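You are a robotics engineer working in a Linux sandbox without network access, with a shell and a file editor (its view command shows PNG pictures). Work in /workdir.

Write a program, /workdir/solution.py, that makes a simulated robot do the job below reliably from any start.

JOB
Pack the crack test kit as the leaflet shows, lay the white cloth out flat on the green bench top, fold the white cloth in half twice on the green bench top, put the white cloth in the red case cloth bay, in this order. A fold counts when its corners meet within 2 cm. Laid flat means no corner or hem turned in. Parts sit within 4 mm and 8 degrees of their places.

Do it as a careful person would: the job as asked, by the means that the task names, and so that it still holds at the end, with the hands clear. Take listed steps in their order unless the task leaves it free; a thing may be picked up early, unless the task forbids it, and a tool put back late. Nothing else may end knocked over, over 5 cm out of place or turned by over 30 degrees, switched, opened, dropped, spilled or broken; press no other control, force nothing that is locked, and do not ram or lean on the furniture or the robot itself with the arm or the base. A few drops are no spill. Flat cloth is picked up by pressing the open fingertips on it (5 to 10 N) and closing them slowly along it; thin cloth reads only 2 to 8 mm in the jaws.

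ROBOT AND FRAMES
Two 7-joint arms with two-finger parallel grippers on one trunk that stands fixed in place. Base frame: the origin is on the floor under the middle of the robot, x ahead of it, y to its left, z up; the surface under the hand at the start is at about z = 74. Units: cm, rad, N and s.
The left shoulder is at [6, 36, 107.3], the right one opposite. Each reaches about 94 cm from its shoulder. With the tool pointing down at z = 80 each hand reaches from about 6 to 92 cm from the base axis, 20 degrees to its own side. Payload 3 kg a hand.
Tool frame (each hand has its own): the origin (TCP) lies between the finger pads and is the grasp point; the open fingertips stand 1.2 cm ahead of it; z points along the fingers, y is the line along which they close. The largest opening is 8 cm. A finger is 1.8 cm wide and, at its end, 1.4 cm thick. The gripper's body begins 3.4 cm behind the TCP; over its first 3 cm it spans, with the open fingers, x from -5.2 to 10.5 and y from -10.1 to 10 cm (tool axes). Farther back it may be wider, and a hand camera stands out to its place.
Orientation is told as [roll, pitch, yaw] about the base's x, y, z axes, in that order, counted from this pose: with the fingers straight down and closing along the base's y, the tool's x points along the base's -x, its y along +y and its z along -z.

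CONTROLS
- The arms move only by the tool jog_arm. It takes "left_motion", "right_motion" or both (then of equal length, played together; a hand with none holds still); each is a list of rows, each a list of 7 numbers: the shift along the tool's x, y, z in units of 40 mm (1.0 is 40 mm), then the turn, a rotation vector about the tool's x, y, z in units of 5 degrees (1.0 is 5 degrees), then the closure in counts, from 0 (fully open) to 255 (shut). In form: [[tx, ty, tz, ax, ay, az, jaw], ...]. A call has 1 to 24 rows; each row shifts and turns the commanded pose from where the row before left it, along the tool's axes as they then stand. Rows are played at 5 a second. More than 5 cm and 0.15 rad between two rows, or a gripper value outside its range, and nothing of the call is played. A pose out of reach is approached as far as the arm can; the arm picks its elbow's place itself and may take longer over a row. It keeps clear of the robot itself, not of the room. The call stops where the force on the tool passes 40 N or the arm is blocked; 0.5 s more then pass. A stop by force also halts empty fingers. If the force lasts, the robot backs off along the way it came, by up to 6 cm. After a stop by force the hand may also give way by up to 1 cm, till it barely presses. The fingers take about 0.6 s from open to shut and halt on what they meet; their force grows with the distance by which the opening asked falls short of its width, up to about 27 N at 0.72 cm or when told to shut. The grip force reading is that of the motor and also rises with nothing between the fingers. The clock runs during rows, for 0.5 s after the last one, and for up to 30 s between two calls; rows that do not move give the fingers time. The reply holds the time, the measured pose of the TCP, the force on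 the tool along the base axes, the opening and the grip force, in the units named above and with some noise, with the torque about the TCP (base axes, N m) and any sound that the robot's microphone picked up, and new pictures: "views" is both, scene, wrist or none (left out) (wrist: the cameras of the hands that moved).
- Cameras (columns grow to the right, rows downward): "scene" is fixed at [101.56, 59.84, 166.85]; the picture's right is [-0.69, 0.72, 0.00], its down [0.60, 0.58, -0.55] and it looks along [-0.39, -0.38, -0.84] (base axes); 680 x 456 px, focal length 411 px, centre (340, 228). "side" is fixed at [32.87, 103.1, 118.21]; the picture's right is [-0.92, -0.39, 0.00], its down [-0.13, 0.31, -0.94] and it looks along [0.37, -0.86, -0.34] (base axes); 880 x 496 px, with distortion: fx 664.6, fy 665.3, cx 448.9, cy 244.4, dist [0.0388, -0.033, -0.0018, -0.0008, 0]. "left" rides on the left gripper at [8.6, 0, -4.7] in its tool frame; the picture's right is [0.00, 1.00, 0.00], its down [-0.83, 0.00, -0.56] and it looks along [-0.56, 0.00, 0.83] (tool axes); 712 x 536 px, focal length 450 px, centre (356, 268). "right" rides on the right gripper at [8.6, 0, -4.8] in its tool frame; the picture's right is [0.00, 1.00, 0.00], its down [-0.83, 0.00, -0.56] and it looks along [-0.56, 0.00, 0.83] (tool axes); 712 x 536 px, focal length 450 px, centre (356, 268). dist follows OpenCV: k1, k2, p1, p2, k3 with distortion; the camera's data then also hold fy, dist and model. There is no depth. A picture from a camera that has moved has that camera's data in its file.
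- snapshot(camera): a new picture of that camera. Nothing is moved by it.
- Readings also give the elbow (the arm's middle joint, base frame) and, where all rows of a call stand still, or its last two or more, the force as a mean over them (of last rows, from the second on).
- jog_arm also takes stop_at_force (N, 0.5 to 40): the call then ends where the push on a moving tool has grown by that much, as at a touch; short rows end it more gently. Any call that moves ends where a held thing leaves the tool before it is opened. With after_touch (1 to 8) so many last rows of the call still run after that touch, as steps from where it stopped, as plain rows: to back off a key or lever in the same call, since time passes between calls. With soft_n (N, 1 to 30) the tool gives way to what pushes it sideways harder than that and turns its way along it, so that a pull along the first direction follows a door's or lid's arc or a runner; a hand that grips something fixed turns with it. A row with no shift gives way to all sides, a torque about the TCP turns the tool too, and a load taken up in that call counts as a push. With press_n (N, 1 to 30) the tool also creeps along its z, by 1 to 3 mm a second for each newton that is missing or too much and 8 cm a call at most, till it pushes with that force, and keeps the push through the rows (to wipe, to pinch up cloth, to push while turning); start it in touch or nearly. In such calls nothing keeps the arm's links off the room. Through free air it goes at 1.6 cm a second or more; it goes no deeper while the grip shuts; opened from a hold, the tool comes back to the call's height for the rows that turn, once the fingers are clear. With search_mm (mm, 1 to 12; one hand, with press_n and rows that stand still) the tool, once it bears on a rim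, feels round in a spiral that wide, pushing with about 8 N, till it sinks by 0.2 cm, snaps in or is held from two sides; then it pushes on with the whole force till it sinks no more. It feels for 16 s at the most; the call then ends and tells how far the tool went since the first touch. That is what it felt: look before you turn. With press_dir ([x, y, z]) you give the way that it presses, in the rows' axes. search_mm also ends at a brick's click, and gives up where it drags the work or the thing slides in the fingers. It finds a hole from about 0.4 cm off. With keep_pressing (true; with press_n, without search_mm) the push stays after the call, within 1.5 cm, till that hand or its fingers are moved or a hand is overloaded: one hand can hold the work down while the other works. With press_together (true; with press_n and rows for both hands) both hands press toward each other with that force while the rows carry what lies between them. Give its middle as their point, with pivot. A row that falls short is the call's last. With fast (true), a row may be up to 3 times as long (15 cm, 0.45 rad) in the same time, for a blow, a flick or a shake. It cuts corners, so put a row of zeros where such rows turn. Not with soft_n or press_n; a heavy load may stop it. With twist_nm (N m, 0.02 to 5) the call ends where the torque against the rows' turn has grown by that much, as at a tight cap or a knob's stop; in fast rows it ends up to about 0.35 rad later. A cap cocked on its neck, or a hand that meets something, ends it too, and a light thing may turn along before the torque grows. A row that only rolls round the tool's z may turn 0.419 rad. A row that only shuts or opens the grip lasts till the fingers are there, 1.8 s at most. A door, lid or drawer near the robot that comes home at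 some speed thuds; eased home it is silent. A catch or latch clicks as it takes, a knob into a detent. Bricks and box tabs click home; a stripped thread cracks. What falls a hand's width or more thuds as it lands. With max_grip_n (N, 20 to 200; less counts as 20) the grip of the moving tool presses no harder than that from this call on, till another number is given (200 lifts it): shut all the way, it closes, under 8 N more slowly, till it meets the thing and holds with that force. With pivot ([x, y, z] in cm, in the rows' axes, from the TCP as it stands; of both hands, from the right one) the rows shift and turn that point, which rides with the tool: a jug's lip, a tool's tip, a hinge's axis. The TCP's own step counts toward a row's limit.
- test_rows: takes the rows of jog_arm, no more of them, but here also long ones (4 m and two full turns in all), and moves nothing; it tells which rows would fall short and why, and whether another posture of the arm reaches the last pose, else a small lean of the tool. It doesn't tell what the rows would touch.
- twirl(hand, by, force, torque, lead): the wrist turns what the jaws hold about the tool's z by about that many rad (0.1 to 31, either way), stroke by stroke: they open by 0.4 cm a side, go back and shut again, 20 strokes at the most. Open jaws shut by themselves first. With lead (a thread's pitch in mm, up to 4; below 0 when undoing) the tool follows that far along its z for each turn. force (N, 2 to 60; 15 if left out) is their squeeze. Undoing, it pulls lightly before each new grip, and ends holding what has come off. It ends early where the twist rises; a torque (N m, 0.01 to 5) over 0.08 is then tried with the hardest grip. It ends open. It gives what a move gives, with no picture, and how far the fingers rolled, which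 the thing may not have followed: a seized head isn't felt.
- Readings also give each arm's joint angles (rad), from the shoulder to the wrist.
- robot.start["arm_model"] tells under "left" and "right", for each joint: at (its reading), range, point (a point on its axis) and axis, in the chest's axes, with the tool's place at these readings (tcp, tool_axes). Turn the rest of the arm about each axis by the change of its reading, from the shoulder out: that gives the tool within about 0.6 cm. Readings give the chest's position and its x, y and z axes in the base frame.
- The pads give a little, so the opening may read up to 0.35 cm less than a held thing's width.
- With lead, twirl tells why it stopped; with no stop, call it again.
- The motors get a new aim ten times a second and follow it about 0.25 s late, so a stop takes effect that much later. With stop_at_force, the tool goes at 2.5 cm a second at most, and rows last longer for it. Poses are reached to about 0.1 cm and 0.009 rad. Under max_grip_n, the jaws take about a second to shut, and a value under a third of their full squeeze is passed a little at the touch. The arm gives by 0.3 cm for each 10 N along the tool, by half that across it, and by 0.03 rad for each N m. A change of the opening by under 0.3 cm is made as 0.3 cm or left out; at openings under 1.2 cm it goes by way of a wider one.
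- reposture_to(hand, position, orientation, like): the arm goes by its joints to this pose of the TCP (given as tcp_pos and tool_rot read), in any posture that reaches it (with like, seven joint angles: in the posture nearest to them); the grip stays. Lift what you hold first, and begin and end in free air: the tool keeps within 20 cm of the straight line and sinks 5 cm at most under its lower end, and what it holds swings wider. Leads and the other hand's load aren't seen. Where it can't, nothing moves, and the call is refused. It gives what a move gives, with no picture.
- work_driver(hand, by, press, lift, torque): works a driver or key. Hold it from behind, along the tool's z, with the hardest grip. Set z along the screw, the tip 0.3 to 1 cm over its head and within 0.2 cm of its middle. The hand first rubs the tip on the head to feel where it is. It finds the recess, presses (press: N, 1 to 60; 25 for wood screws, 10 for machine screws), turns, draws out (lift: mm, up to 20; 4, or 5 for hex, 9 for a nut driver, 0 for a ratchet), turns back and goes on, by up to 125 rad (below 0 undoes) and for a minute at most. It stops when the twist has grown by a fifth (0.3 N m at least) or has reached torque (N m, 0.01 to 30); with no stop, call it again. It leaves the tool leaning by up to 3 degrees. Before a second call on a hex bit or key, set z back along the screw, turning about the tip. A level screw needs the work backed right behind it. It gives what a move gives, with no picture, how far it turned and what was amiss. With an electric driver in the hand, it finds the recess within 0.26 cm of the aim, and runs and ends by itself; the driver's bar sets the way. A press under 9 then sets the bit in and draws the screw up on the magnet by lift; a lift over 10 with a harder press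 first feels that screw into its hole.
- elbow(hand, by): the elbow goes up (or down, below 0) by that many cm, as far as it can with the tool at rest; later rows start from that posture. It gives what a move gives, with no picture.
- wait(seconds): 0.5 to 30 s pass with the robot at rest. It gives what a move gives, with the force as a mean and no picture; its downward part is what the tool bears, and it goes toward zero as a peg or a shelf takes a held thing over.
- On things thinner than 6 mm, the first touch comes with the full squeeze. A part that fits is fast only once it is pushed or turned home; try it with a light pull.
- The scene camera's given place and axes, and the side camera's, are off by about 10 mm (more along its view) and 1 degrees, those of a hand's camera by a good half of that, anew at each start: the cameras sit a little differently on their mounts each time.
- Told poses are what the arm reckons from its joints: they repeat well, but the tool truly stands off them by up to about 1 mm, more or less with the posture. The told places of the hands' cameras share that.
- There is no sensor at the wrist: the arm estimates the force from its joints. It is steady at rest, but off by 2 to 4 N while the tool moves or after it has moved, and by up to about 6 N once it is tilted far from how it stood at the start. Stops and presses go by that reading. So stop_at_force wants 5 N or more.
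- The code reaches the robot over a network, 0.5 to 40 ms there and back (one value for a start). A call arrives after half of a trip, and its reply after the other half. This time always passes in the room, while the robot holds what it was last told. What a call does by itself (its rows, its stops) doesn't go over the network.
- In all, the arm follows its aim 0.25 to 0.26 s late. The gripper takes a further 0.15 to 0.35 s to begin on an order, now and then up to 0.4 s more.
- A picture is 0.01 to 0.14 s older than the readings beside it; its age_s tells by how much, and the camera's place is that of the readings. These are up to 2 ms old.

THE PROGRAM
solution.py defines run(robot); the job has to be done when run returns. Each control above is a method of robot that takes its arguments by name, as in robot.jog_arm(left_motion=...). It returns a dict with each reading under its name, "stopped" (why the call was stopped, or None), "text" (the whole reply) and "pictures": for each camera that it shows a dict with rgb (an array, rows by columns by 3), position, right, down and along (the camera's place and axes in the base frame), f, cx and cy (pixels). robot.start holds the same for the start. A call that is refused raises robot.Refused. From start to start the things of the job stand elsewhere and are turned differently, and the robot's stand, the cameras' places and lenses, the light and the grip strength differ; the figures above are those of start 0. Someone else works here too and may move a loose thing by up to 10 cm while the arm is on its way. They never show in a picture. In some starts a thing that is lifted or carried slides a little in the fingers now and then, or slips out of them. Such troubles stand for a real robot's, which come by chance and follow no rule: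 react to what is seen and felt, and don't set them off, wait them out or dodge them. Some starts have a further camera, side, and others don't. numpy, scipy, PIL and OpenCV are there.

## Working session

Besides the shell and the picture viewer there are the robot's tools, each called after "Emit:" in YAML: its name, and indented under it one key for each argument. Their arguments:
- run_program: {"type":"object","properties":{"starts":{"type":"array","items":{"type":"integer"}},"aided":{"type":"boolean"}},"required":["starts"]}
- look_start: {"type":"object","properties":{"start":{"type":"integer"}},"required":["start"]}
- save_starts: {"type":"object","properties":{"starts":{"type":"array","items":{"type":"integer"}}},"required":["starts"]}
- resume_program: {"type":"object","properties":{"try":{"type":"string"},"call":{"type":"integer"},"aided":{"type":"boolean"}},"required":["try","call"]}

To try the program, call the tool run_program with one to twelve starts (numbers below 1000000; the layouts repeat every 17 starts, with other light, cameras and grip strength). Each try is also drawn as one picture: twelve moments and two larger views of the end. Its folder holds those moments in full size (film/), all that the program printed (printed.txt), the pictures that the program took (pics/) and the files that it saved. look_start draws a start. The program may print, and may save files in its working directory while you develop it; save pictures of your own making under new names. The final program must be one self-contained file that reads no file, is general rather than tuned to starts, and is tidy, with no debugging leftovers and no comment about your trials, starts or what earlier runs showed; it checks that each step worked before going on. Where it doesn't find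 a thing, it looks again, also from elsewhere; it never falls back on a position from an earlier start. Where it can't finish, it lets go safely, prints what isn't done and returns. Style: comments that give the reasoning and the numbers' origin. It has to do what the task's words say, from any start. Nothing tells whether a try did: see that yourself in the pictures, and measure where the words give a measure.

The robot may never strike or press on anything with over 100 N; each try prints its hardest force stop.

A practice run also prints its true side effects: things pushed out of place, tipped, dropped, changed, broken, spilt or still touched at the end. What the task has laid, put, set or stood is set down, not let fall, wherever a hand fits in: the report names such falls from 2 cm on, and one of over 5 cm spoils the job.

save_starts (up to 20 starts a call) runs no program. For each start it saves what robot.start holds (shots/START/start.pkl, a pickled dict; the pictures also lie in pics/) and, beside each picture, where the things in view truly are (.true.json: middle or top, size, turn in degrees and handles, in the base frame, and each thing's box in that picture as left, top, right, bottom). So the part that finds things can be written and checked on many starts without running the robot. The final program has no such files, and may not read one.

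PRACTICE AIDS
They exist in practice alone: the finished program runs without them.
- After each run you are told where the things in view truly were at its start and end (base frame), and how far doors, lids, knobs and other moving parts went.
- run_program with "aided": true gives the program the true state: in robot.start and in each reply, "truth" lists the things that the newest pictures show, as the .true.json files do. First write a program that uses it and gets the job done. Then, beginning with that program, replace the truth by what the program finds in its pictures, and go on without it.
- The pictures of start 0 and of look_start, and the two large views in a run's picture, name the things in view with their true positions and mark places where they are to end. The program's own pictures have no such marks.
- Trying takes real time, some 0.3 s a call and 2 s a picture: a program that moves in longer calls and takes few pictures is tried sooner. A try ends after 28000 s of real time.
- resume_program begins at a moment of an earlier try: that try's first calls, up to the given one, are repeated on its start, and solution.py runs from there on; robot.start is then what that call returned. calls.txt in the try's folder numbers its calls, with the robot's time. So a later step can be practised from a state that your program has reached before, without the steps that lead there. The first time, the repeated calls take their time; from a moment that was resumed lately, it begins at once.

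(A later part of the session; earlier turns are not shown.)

View /workdir/view/a.png

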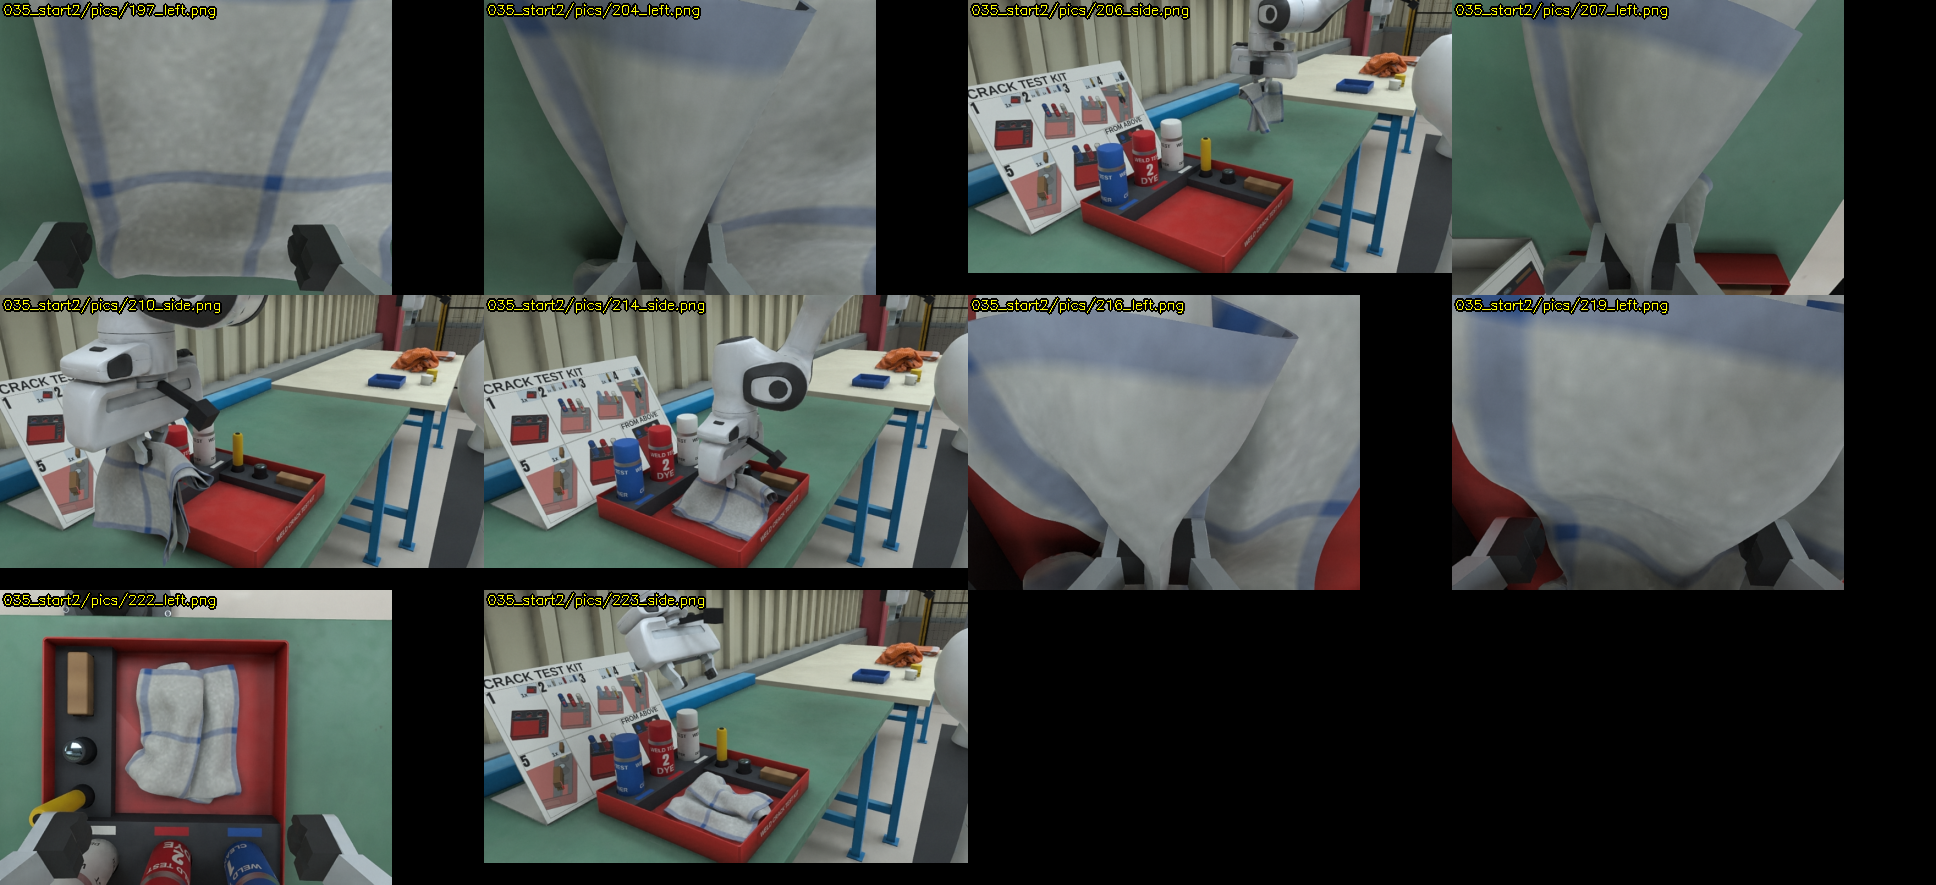

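```bash
cd /workdir
ls dev; wc -l dev/*.py
```

```text
base.py
cal2_left.npy
cal2_right.npy
e_fold1.py
e_lay.py
e_mid.py
e_wipe.py
e_xfold.py
geom.py
logs.py
m1_motion.py
m2_room.py
offcal.py
t1.py
t_log.py
t_pack.py
t_pack2.py
t_util.py
test_plan.py
   45 dev/base.py
   23 dev/e_fold1.py
   33 dev/e_lay.py
   27 dev/e_mid.py
   38 dev/e_wipe.py
   27 dev/e_xfold.py
   47 dev/geom.py
   12 dev/logs.py
  154 dev/m1_motion.py
  111 dev/m2_room.py
   35 dev/offcal.py
   22 dev/t1.py
   16 dev/t_log.py
   32 dev/t_pack.py
   98 dev/t_pack2.py
   92 dev/t_util.py
   15 dev/test_plan.py
  827 total
```

```bash
cd /workdir && cat dev/m1_motion.py dev/m2_room.py
```

```text
import math
from dataclasses import dataclass, replace

import cv2
import numpy as np
from scipy import ndimage
from scipy.optimize import least_squares
from scipy.spatial.transform import Rotation

BENCH_Z = 74.0
HANDS = ("left", "right")
SHOULDER = {"left": np.array([6.0, 36.0, 107.3]), "right": np.array([6.0, -36.0, 107.3])}
TOOL_DOWN = np.diag([-1.0, 1.0, -1.0])
UP = np.array([0.0, 0.0, 1.0])
FINGERTIP = 1.2


class Unfinished(Exception):
    """A step cannot be completed."""


def unit(v):
    v = np.asarray(v, float)
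    return v / np.maximum(np.linalg.norm(v, axis=-1, keepdims=True), 1e-9)


def heading(angle):
    return np.array([math.cos(angle), math.sin(angle)])


def wrap(angle, period=2 * math.pi):
    return (angle + period / 2) % period - period / 2


def at(xy, z):
    return np.array([xy[0], xy[1], z], float)


def turn_z(angle):
    c, s = math.cos(angle), math.sin(angle)
    return np.array([[c, -s, 0.0], [s, c, 0.0], [0.0, 0.0, 1.0]])


@dataclass(frozen=True)
class Pose:
    """A tool pose: place of the TCP, heading, forward tilt of the fingers, sideways roll, opening."""
    p: np.ndarray
    yaw: float = 0.0
    tilt: float = 0.0
    roll: float = 0.0
    gap: float = 8.0

    @property
    def axes(self):
        angles = np.stack(np.broadcast_arrays(self.roll, -self.tilt, self.yaw), -1)
        return Rotation.from_euler("xyz", angles).as_matrix() @ TOOL_DOWN

    def but(self, **changes):
        return replace(self, **changes)

    def moved(self, by):
        return replace(self, p=self.p + by)

    def at_height(self, z):
        return replace(self, p=at(self.p, z))

    def toward(self, other, share):
        return Pose(*(a + (b - a) * share for a, b in zip(
            (self.p, self.yaw, self.tilt, self.roll, self.gap),
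            (other.p, other.yaw, other.tilt, other.roll, other.gap))))


class Arms:
    def __init__(self, robot):
        self.robot = robot
        self.reply = robot.start
        self.aim = {}
        for hand in HANDS:
            self.aim[hand] = Pose(np.zeros(3))
            gap = 0.0 if self.reply[hand + "_grip_force"] > 5 else min(8.0, self.width(hand) + 0.02)
            self.aim[hand] = self.measured(hand).but(gap=gap)

    def width(self, hand):
        return self.reply[hand + "_width"]

    def force(self, hand):
        return np.array(self.reply.get(hand + "_mean force", self.reply[hand + "_wrist_force"]), float)

    def measured(self, hand):
        roll, pitch, yaw = self.reply[hand + "_tool_rot"]
        aim = self.aim[hand]
        return Pose(np.array(self.reply[hand + "_tcp_pos"], float), aim.yaw + wrap(yaw - aim.yaw), -pitch, roll, aim.gap)

    def _steps(self, paths, step, turn):
        now = {hand: self.aim[hand] for hand in paths}
        steps = []
        for goals in zip(*paths.values()):
            goals = dict(zip(paths, goals))
            count = 1
            for hand, goal in goals.items():
                a = now[hand]
                angle = math.hypot(abs(goal.yaw - a.yaw) + abs(goal.roll - a.roll), goal.tilt - a.tilt)
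                count = max(count, math.ceil(np.linalg.norm(goal.p - a.p) / step - 1e-6), math.ceil(angle / turn))
            steps += [{hand: now[hand].toward(goals[hand], i / count) for hand in goals} for i in range(1, count + 1)]
            now = goals
        return steps

    def _rows(self, hand, steps):
        rows, before = [], self.aim[hand]
        for poses in steps:
            pose, axes = poses[hand], before.axes
            turn = Rotation.from_matrix(axes.T @ pose.axes).as_rotvec(degrees=True)
            closure = min(255.0, max(0.0, 255 * (1 - pose.gap / 8)))
            rows.append([float(v) for v in (*(axes.T @ (pose.p - before.p) / 4), *(turn / 5), closure)])
            before = pose
        return rows

    def _follow(self, hand, now):
        """Where the arm fell short or crept, later rows count from where it is. Errors under 0.25 cm
        and 0.013 rad are only the joints' friction, and the command itself is still the aim."""
        aim = self.aim[hand]
        if np.linalg.norm(aim.p - now.p) > 0.25:
            aim = aim.but(p=now.p)
        if Rotation.from_matrix(aim.axes.T @ now.axes).magnitude() > 0.013:
            aim = now.but(p=aim.p)
        self.aim[hand] = aim

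    def play(self, paths, step=4.0, turn=0.13, **options):
        """Moves the hands through their lists of poses, in step. Returns why it stopped, or None."""
        steps = self._steps(paths, step, turn)
        for first in range(0, len(steps), 24):
            chunk = steps[first:first + 24]
            lines = {hand: [self.aim[hand]] + [poses[hand] for poses in chunk] for hand in paths}
            self.reply = self.robot.jog_arm(**{hand + "_motion": self._rows(hand, chunk) for hand in paths}, **options)
            stopped = self.reply["stopped"]
            if "press_n" not in options and any(np.linalg.norm(self.measured(hand).p - line[-1].p) > 2.0 for hand, line in lines.items()):
                stopped = stopped or "the arm fell short"
            for hand, line in lines.items():
                self.aim[hand] = line[-1]
                now = self.measured(hand)
                if stopped:
                    fine = [a.toward(b, s) for a, b in zip(line, line[1:]) for s in np.linspace(0, 1, 11)]
                    self.aim[hand] = min(fine, key=lambda q: np.linalg.norm(q.p - now.p) + 5 * abs(q.yaw - now.yaw) + 5 * abs(q.tilt - now.tilt))
                self._follow(hand, now)
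            if stopped:
                return stopped
        return None

    def move(self, hand, *poses, **options):
        return self.play({hand: list(poses)}, **options)

    def set_gap(self, hand, gap, **options):
        self.aim[hand] = self.aim[hand].but(gap=gap)
        return self.move(hand, self.aim[hand], **options)


# ---------------------------------------------------------------- reach and clearance

@dataclass(frozen=True)
class Column:
    """An obstacle that stands on the bench: a box with rounded corners, up to the height top."""
    middle: np.ndarray
    top: float
    half: tuple = (0.0, 0.0)
    radius: float = 0.0
    yaw: float = 0.0

    def distance(self, points):
        local = np.abs((points[..., :2] - self.middle) @ turn_z(self.yaw)[:2, :2]) - self.half
        beside = np.linalg.norm(np.maximum(local, 0), axis=-1) + np.minimum(local.max(-1), 0) - self.radius
        above = points[..., 2] - self.top
        return np.hypot(np.maximum(beside, 0), np.maximum(above, 0)) + np.minimum(np.maximum(beside, above), 0)


def lattice(*axes):
    return np.stack(np.meshgrid(*axes, indexing="ij"), -1).reshape(-1, len(axes))


# The rigid part of the hand in the tool frame: body, connector, camera with its bracket.
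HAND_POINTS = np.vstack([lattice([-1.7, 1.7], np.linspace(-10.3, 10.3, 11), [-3.4]),
                         lattice([-2.4, 2.4], np.linspace(-10.3, 10.3, 11), [-5.5, -9.5]),
                         lattice([-3.2, 3.2], np.linspace(-10.0, 10.0, 7), [-13.0]),
                         lattice([-5.2, -3.6], [-1.5, 0.0, 1.5], [-4.0, -6.3, -8.6]),
                         lattice([7.4, 9.2, 11.1], [-2.1, 0.0, 2.1], [-4.7, -6.7, -8.8]),
                         lattice([4.8], [-2.0, 2.0], [-7.0])])


def finger_points(gap):
    section = np.array([[0.0, 1.2], [1.4, 1.2], [1.4, -0.3], [2.0, -1.5], [2.6, -2.7]])
    return np.array([[x, side * (gap / 2 + y), z] for x in (-0.9, 0.9) for side in (-1, 1) for y, z in section])


def dot(a, b):
    return (a * b).sum(-1)


class Postures:
    """How an arm stands, elbow up, for each of a list of tool poses (link lengths from arm_model)."""

    def __init__(self, hand, poses):
        p, yaw, tilt, roll = (np.array(v) for v in zip(*((q.p, q.yaw, q.tilt, q.roll) for q in poses)))
        self.p, self.axes, self.gap = p, Pose(p, yaw, tilt, roll).axes, max(q.gap for q in poses)
        fingers = self.axes[..., 2]
        flange = p - 20.7 * fingers
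        wrist = flange + 8.8 * unit(SHOULDER[hand] - flange)
        for _ in range(3):
            span = np.linalg.norm(wrist - SHOULDER[hand], axis=-1)
            line = unit(wrist - SHOULDER[hand])
            left = unit(np.cross(UP, line))
            # Upper arm (32.7) and forearm (39.3) form a triangle; the forearm's axis is 0.21 rad steeper.
            drop = np.arccos(np.clip((39.3 ** 2 + span ** 2 - 32.7 ** 2) / (78.6 * span), -1, 1))[:, None] + 0.21
            forearm = np.cos(drop) * line - np.sin(drop) * np.cross(line, left)
            hinge = np.cross(forearm, fingers)
            # The wrist's hinge is square to forearm and fingers. It stays level when they are in line.
            level = np.abs(dot(fingers, left)) < 0.15
            across = unit(np.where(level[:, None], left - dot(left, fingers)[:, None] * fingers, hinge))
            wrist = flange - 8.8 * np.cross(fingers, across)
        twist = yaw + wrap(np.arctan2(-dot(across, self.axes[..., 0]), dot(across, self.axes[..., 1])) - yaw)
        twist *= 1 if hand == "left" else -1
        bend = np.arctan2(dot(hinge, across), dot(forearm, fingers))
        # Margins in cm (a rad counts 10): elbow stretched or folded, the last joint's ends, wrist bent
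        # too far either way, and a hinge that stands on end.
        self.spare = np.min([71.3 - span, span - 27.0, 10 * (1.9 - twist), 10 * (twist + 3.45), 10 * (2.25 - bend),
                             10 * (bend - np.where(level, -0.3, 0.3)), 10 * dot(across, left) - 2], axis=0)
        # Balls that cover the wrist, its housing (13 cm to the arm's left) and the forearm.
        back, side, self.radii = np.array([(0, 0, 5.6), (0, 4, 5.3), (0, 8.5, 5.0), (7, 8, 4.2), (14, 7, 4.0),
                                           (20, 3, 5.5), (27, 0, 6.0)]).T
        self.balls = wrist[:, None] - back[:, None] * forearm[:, None] + side[:, None] * across[:, None]

    def clearance(self, columns, load=None):
        """The least distance of the arm, and of a load's points (tool frame), from the obstacles.
        These are solid down to the bench, so a clear pose can also be reached straight from above."""
        local = np.vstack([HAND_POINTS, finger_points(self.gap)] + ([] if load is None else [load]))
        points = np.concatenate([self.p[:, None] + local @ self.axes.transpose(0, 2, 1), self.balls], 1)
        radii = np.r_[np.zeros(len(local)), self.radii]
        over_bench = points[:, :len(HAND_POINTS), 2].min(1) - BENCH_Z
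        return np.min([over_bench] + [(column.distance(points) - radii).min(1) for column in columns], axis=0)


def between(a, b):
    count = math.ceil(max(np.linalg.norm(b.p - a.p) / 2.0, abs(b.yaw - a.yaw) / 0.2, abs(b.tilt - a.tilt) / 0.2, 1))
    return [a.toward(b, i / count) for i in range(count + 1)]


def route(hand, start, goal, columns, load=None, margin=1.5):
    """Up, across and down: the lowest way that clears everything by the margin."""
    options = []
    for z in np.arange(min(start.p[2], goal.p[2]), max(start.p[2], goal.p[2], 120.0) + 1, 1.5):
        ends = [q.at_height(max(z, q.p[2])) for q in (start, goal)]
        options.append((Postures(hand, between(*ends)).clearance(columns, load).min(), ends))
        if options[-1][0] >= margin:
            break
    return max(options, key=lambda option: option[0])[1] + [goal]


CAMERA_PLACE = np.array([8.6, 0.0, -4.75])
CAMERA_AXIS = np.array([-0.556, 0.0, 0.831])
CAMERA_SLANT = 0.59


def looking(hand, xy, distance, yaw):
    """The pose from which the hand's camera sees xy in its middle, as steeply as the arm allows."""
    poses = [Pose(np.zeros(3), yaw, slant - CAMERA_SLANT) for slant in sorted(np.arange(-0.4, 0.91, 0.05), key=abs)]
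    poses = [q.but(p=at(xy, BENCH_Z) - q.axes @ (CAMERA_PLACE + distance * CAMERA_AXIS)) for q in poses]
    return poses[np.argmax(np.minimum(Postures(hand, poses).spare, 1.0))]
```

```bash
cd /workdir && cat dev/t_util.py dev/e_wipe.py dev/t1.py dev/t_log.py
```

```text
def pr(A, tag, h='right'):
    l = A.reply; print(tag, l['t'], l[h+'_tcp_pos'], l[h+'_tool_rot'], l[h+'_wrist_force'], l[h+'_width'], l[h+'_grip_force'], (l['stopped'] or '')[:70])

def cloth(A, cam, tag=''):
    r = A.robot.snapshot(camera=cam)
    for t in r['truth']:
        if t['name'] == 'white cloth':
            print('  cloth', tag, cam, t['own_corners'], t['lies_open'], t['top_z']); A.C = np.array(t['own_corners']); return A.C
    print('  cloth not seen', cam)

def over(xy, dist=42, yaw=0.0, lean=0.0):
    q = Pose(np.zeros(3), yaw, lean - 0.59); R = q.axes
    return q.but(p=at(xy, 74) - dist * R @ np.array([-.56, 0, .83]) - R @ np.array([8.6, 0, -4.7]))

def pinch(A, h, xy, yaw, gap=3.0, tilt=0.0, n=6, press=7):
    g = Pose(at(xy, 77.0), yaw, tilt, gap=gap)
    A.move(h, g.at_height(max(84, min(A.aim[h].p[2], 90))), g.at_height(79)); A.move(h, g.at_height(74.6), step=0.4, stop_at_force=6); pr(A, 'touch', h)
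    g = A.aim[h]
    A.move(h, g, g, *[g.but(gap=gap * (1 - i / n)) for i in range(1, n + 1)], g.but(gap=0), g.but(gap=0), press_n=press); pr(A, 'pinch', h)

H = math.pi / 2
def both(A, l, r, **k):
    s = A.play({'left': l, 'right': r}, **k)
    if s: pr(A, 'L', 'left'); pr(A, 'R'); print(A.reply['text'][-500:]); raise Unfinished(s)

def pinch2(A, l, r, press=7):
    both(A, [l.at_height(min(A.aim['left'].p[2], 92)), l.at_height(78)], [r.at_height(min(A.aim['right'].p[2], 92)), r.at_height(78)])
    A.play({'left': [l.at_height(75.7)], 'right': [r.at_height(75.7)]}, step=0.8)
    seq = lambda g: [g, g, g] + [g.but(gap=w) for w in np.arange(g.gap - .5, 1.2, -.5)] + [g.but(gap=0)] * 5
    both(A, seq(A.aim['left']), seq(A.aim['right']), press_n=press)

def lean(q, fwd):
    """pose q leaned forward (about base y) by fwd"""
    R = Rotation.from_rotvec([0, -fwd, 0]).as_matrix() @ q.axes @ TOOL_DOWN
    r, p, y = Rotation.from_matrix(R).as_euler('xyz')
    return q.but(yaw=q.yaw + wrap(y - q.yaw), tilt=-p, roll=r)

def grab(A, poses, press=7, dw=0.35):
    A.play({h: [g.at_height(min(A.aim[h].p[2], 90)), g.at_height(77.5)] for h, g in poses.items()})
    A.play({h: [g.at_height(75.5)] for h, g in poses.items()}, step=.7)
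    def seq(g):
        ws = [g.gap] * 3 + list(np.linspace(g.gap - dw, 1.2, 9)) + [0] * 6
        return [g.but(gap=w, p=g.p + [0.004 * (i % 2), 0, 0]) for i, w in enumerate(ws)]
    A.play({h: seq(A.aim[h]) for h in poses}, press_n=press)
    for h in poses: pr(A, 'grab', h)


def nip(A, h, g, press=7):
    """pinch at pose g (gap = opening), from above"""
    A.move(h, g.at_height(max(80, min(A.aim[h].p[2], 92))), g.at_height(77.5)); A.move(h, g.at_height(75.6), step=.7)
    g = A.aim[h]
    A.move(h, g, g, g, *[g.but(gap=w) for w in np.arange(g.gap - .5, 1.3, -.5)], *[g.but(gap=0)] * 3, press_n=press, press_dir=[float(v) for v in g.axes.T @ -UP]); pr(A, 'nip', h)

def yaw_for(close, near):
    """yaw whose closing axis is along the vector close, nearest to near"""
    return near + wrap(math.atan2(close[1], close[0]) - H - near, math.pi)

def survey(A, xy, tag, h='right', d=50):
    A.move(h, A.aim[h].at_height(max(A.aim[h].p[2], 90)), looking(h, xy, d, 0.0)); return cloth(A, h, tag)

def pair(mid, ang, w, z, yl, yr, lean=0):
    """hands w apart on a line turned by ang from y; yl, yr = yaws relative to ang"""
    d = heading(ang + H) * w / 2
    return Pose(at(mid + d, z), ang + yl, 0, -lean, gap=0), Pose(at(mid - d, z), ang + yr, 0, lean, gap=0)

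def duo(A, way, **k):
    both(A, [p[0] for p in way], [p[1] for p in way], **k)

def nip2(A, G, press=7):
    A.play({h: [g.at_height(max(80, min(A.aim[h].p[2], 92))), g.at_height(77.8)] for h, g in G.items()})
    A.play({h: [g.at_height(76.0)] for h, g in G.items()}, step=.7)
    A.play({h: [A.aim[h]] * 16 for h in G}, press_n=press); print('  pressed', [(A.measured(h).p[2].item(), A.force(h)[2].item()) for h in G])
    seq = lambda g: [g.but(gap=w) for w in np.arange(g.gap - .5, 1.3, -1.0)] + [g.but(gap=0)] * 2
    while A.play({h: seq(A.aim[h]) for h in G}, press_n=press):
        w = min(A.width(h) for h in G)
        for h in G: A.aim[h] = A.aim[h].but(gap=w)
    for i in range(2):
        weak = [h for h in G if A.reply[h + '_grip_force'] < 10]; print('  grip', [(A.width(h), A.reply[h + '_grip_force']) for h in G])
        if not weak: break
        A.play({h: [A.aim[h].but(gap=1.6), A.aim[h].but(gap=0), A.aim[h].but(gap=0)] for h in weak}, press_n=press)
    A.play({h: [A.aim[h].at_height(77.0 + press * .05)] for h in G}, step=1)
    for h in G: pr(A, 'nip', h)
    return [h for h in G if A.width(h) < .08]

def grab2(A, f, press=7):
    todo = list(HANDS)
    for i in range(3):
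        G = f(); todo = nip2(A, {h: G[h] for h in todo}, press)
        if not todo: return
        A.play({h: [A.aim[h].at_height(84).but(gap=G[h].gap)] for h in todo}); cloth(A, todo[0], 'retry')
    raise Unfinished()

def run(robot):
    robot = Logged(robot)
    try: go(Arms(robot))
    finally: robot.save()

xn = 35; cy = 30
def wipe(A, ang0, y, ang, dist):
    l, r = A.aim['left'], A.aim['right']; mid = (l.p + r.p)[:2] / 2; w = np.linalg.norm(l.p - r.p)
    P = lambda m, z, a=0, lean=.4: pair(np.array(m), a, w, z, -H, H, lean)
    duo(A, [P(mid, 95, ang0, 0)], step=2); duo(A, [P((xn - 2.5, y), 95)], step=2.5); cloth(A, 'side', 'hang')
    duo(A, [P((xn - 2.5, y), 83), P((xn + 3, y), 77.5), P((xn + 18, y), 77.0)], step=1.5); cloth(A, 'side', 'in')
    way = []; m = np.array([xn + 18., y])
    for s in np.linspace(0, 1, 7)[1:]:
        m = m + dist / 6 * heading(ang * s); way.append(P(m, 76.8, ang * s))
    duo(A, way, step=1.5); cloth(A, 'left', 'laid'); A.robot.snapshot(camera='right'); u = heading(ang)
    A.play({h: [A.aim[h].but(gap=2.6)] * 2 for h in HANDS})
    A.play({h: [A.aim[h].moved(at(3 * u, .3)), A.aim[h].moved(at(5 * u, 2.5))] for h in HANDS}, step=.8)
    l, r = A.aim['left'], A.aim['right']
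    A.play({'left': [l.at_height(100).but(roll=0), Pose(np.array([42., 22, 105]), -.8)], 'right': [r.at_height(100).but(roll=0), r.at_height(101).but(roll=0)]})
    survey(A, m - 6 * u, 'fold', d=40)

def fold1(A):
    a, b, C, D = cloth(A, 'right')[:, :2]
    G = dict(left=Pose(at((a + D) / 2 + [.2, -1.6], 77), -H, 0, gap=6), right=Pose(at((b + C) / 2 + [.5, 1.6], 77), H, 0, gap=6))
    A.play({h: [g.at_height(100)] for h, g in G.items()}); nip2(A, G, 12); cloth(A, 'left', 'up'); A.robot.snapshot(camera='right')
    wipe(A, 0, -22, .7, 16)

def fold2(A):
    a, b, C, D = A.C[:, :2]
    v = unit((b + C) - (a + D)); u = np.array([-v[1], v[0]]); ang = math.atan2(v[1], v[0]); mid = A.C[:, :2].mean(0) - .35 * v
    G = dict(left=Pose(at(mid + 15.8 * u, 77), ang - H, gap=6.5), right=Pose(at(mid + 2.2 * u, 77), ang + H, gap=6.5))
    A.play({h: [g.at_height(100)] for h, g in G.items()})
    nip2(A, G, 20); cloth(A, 'left', 'up'); A.robot.snapshot(camera='right')
    wipe(A, ang, -12, 0, 5)

def go(A):
    wipe(A, 0, -17, .7, 9); fold2(A)

def run(robot):
    robot = Logged(robot)
    try: go(Arms(robot))
    finally: robot.save()

xn = 35; cy = 30


def go(A):
    C = cloth(A, 'right')[:, :2]; cx = 55.5; h = 'left'
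    x, y = (54.5, -12.0) if A.reply['t'] > 287 else (59.8, -12.8)
    g = Pose(at((x, y), 77), H, gap=8)
    A.play({'right': [Pose(np.array([36., -52, 108]))], h: [g.at_height(100)]}); A.move(h, g.at_height(80)); A.robot.snapshot(camera=h)
    nip2(A, {h: g}, 16); cloth(A, 'left', 'up')
    g = A.aim[h]; A.move(h, g.at_height(92), step=2); cloth(A, 'side', 'hang'); A.robot.snapshot(camera='left')
    P = lambda y, z: g.but(p=np.array([cx - 4.6, cy + y, z]), yaw=0)
    A.move(h, P(-30, 96), P(24, 96), step=3); cloth(A, 'side', 'hang')
    A.move(h, P(24, 88), P(15, 84.2), P(10, 83), P(-2.5, 80), step=1.5); cloth(A, 'side', 'in')
    A.move(h, P(-1.7, 78.6), P(.5, 76.4), step=.8); cloth(A, 'left', 'foot')
    A.move(h, *[A.aim[h]] * 10, press_n=8); A.move(h, *[A.aim[h].but(gap=w) for w in (3, 5, 8, 8)], press_n=8); cloth(A, 'left', 'open')
    A.move(h, A.aim[h].at_height(100)); survey(A, (cx - 5, cy + 3.8), 'bay', 'left', d=36); A.robot.snapshot(camera='side')


import pickle
class Logged:
    def __init__(s, robot):
        s._r = robot; s.start = robot.start; s.Refused = robot.Refused; s.log = []; s.add('start', {}, robot.start)
    def add(s, name, k, r):
        e = {a: b for a, b in r.items() if a != 'pictures'}
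        e['pictures'] = {c: {a: b for a, b in p.items() if a != 'rgb'} for c, p in (r.get('pictures') or {}).items()}
        s.log.append((name, k, e))
        if r.get('stopped'): print('  [%d] t=%s STOP %s' % (len(s.log) - 1, r.get('t'), r['stopped'][:160]))
    def __getattr__(s, name):
        def f(**k):
            r = getattr(s._r, name)(**k); s.add(name, k, r); return r
        return f
    def save(s): pickle.dump(s.log, open('log.pkl', 'wb'))
```

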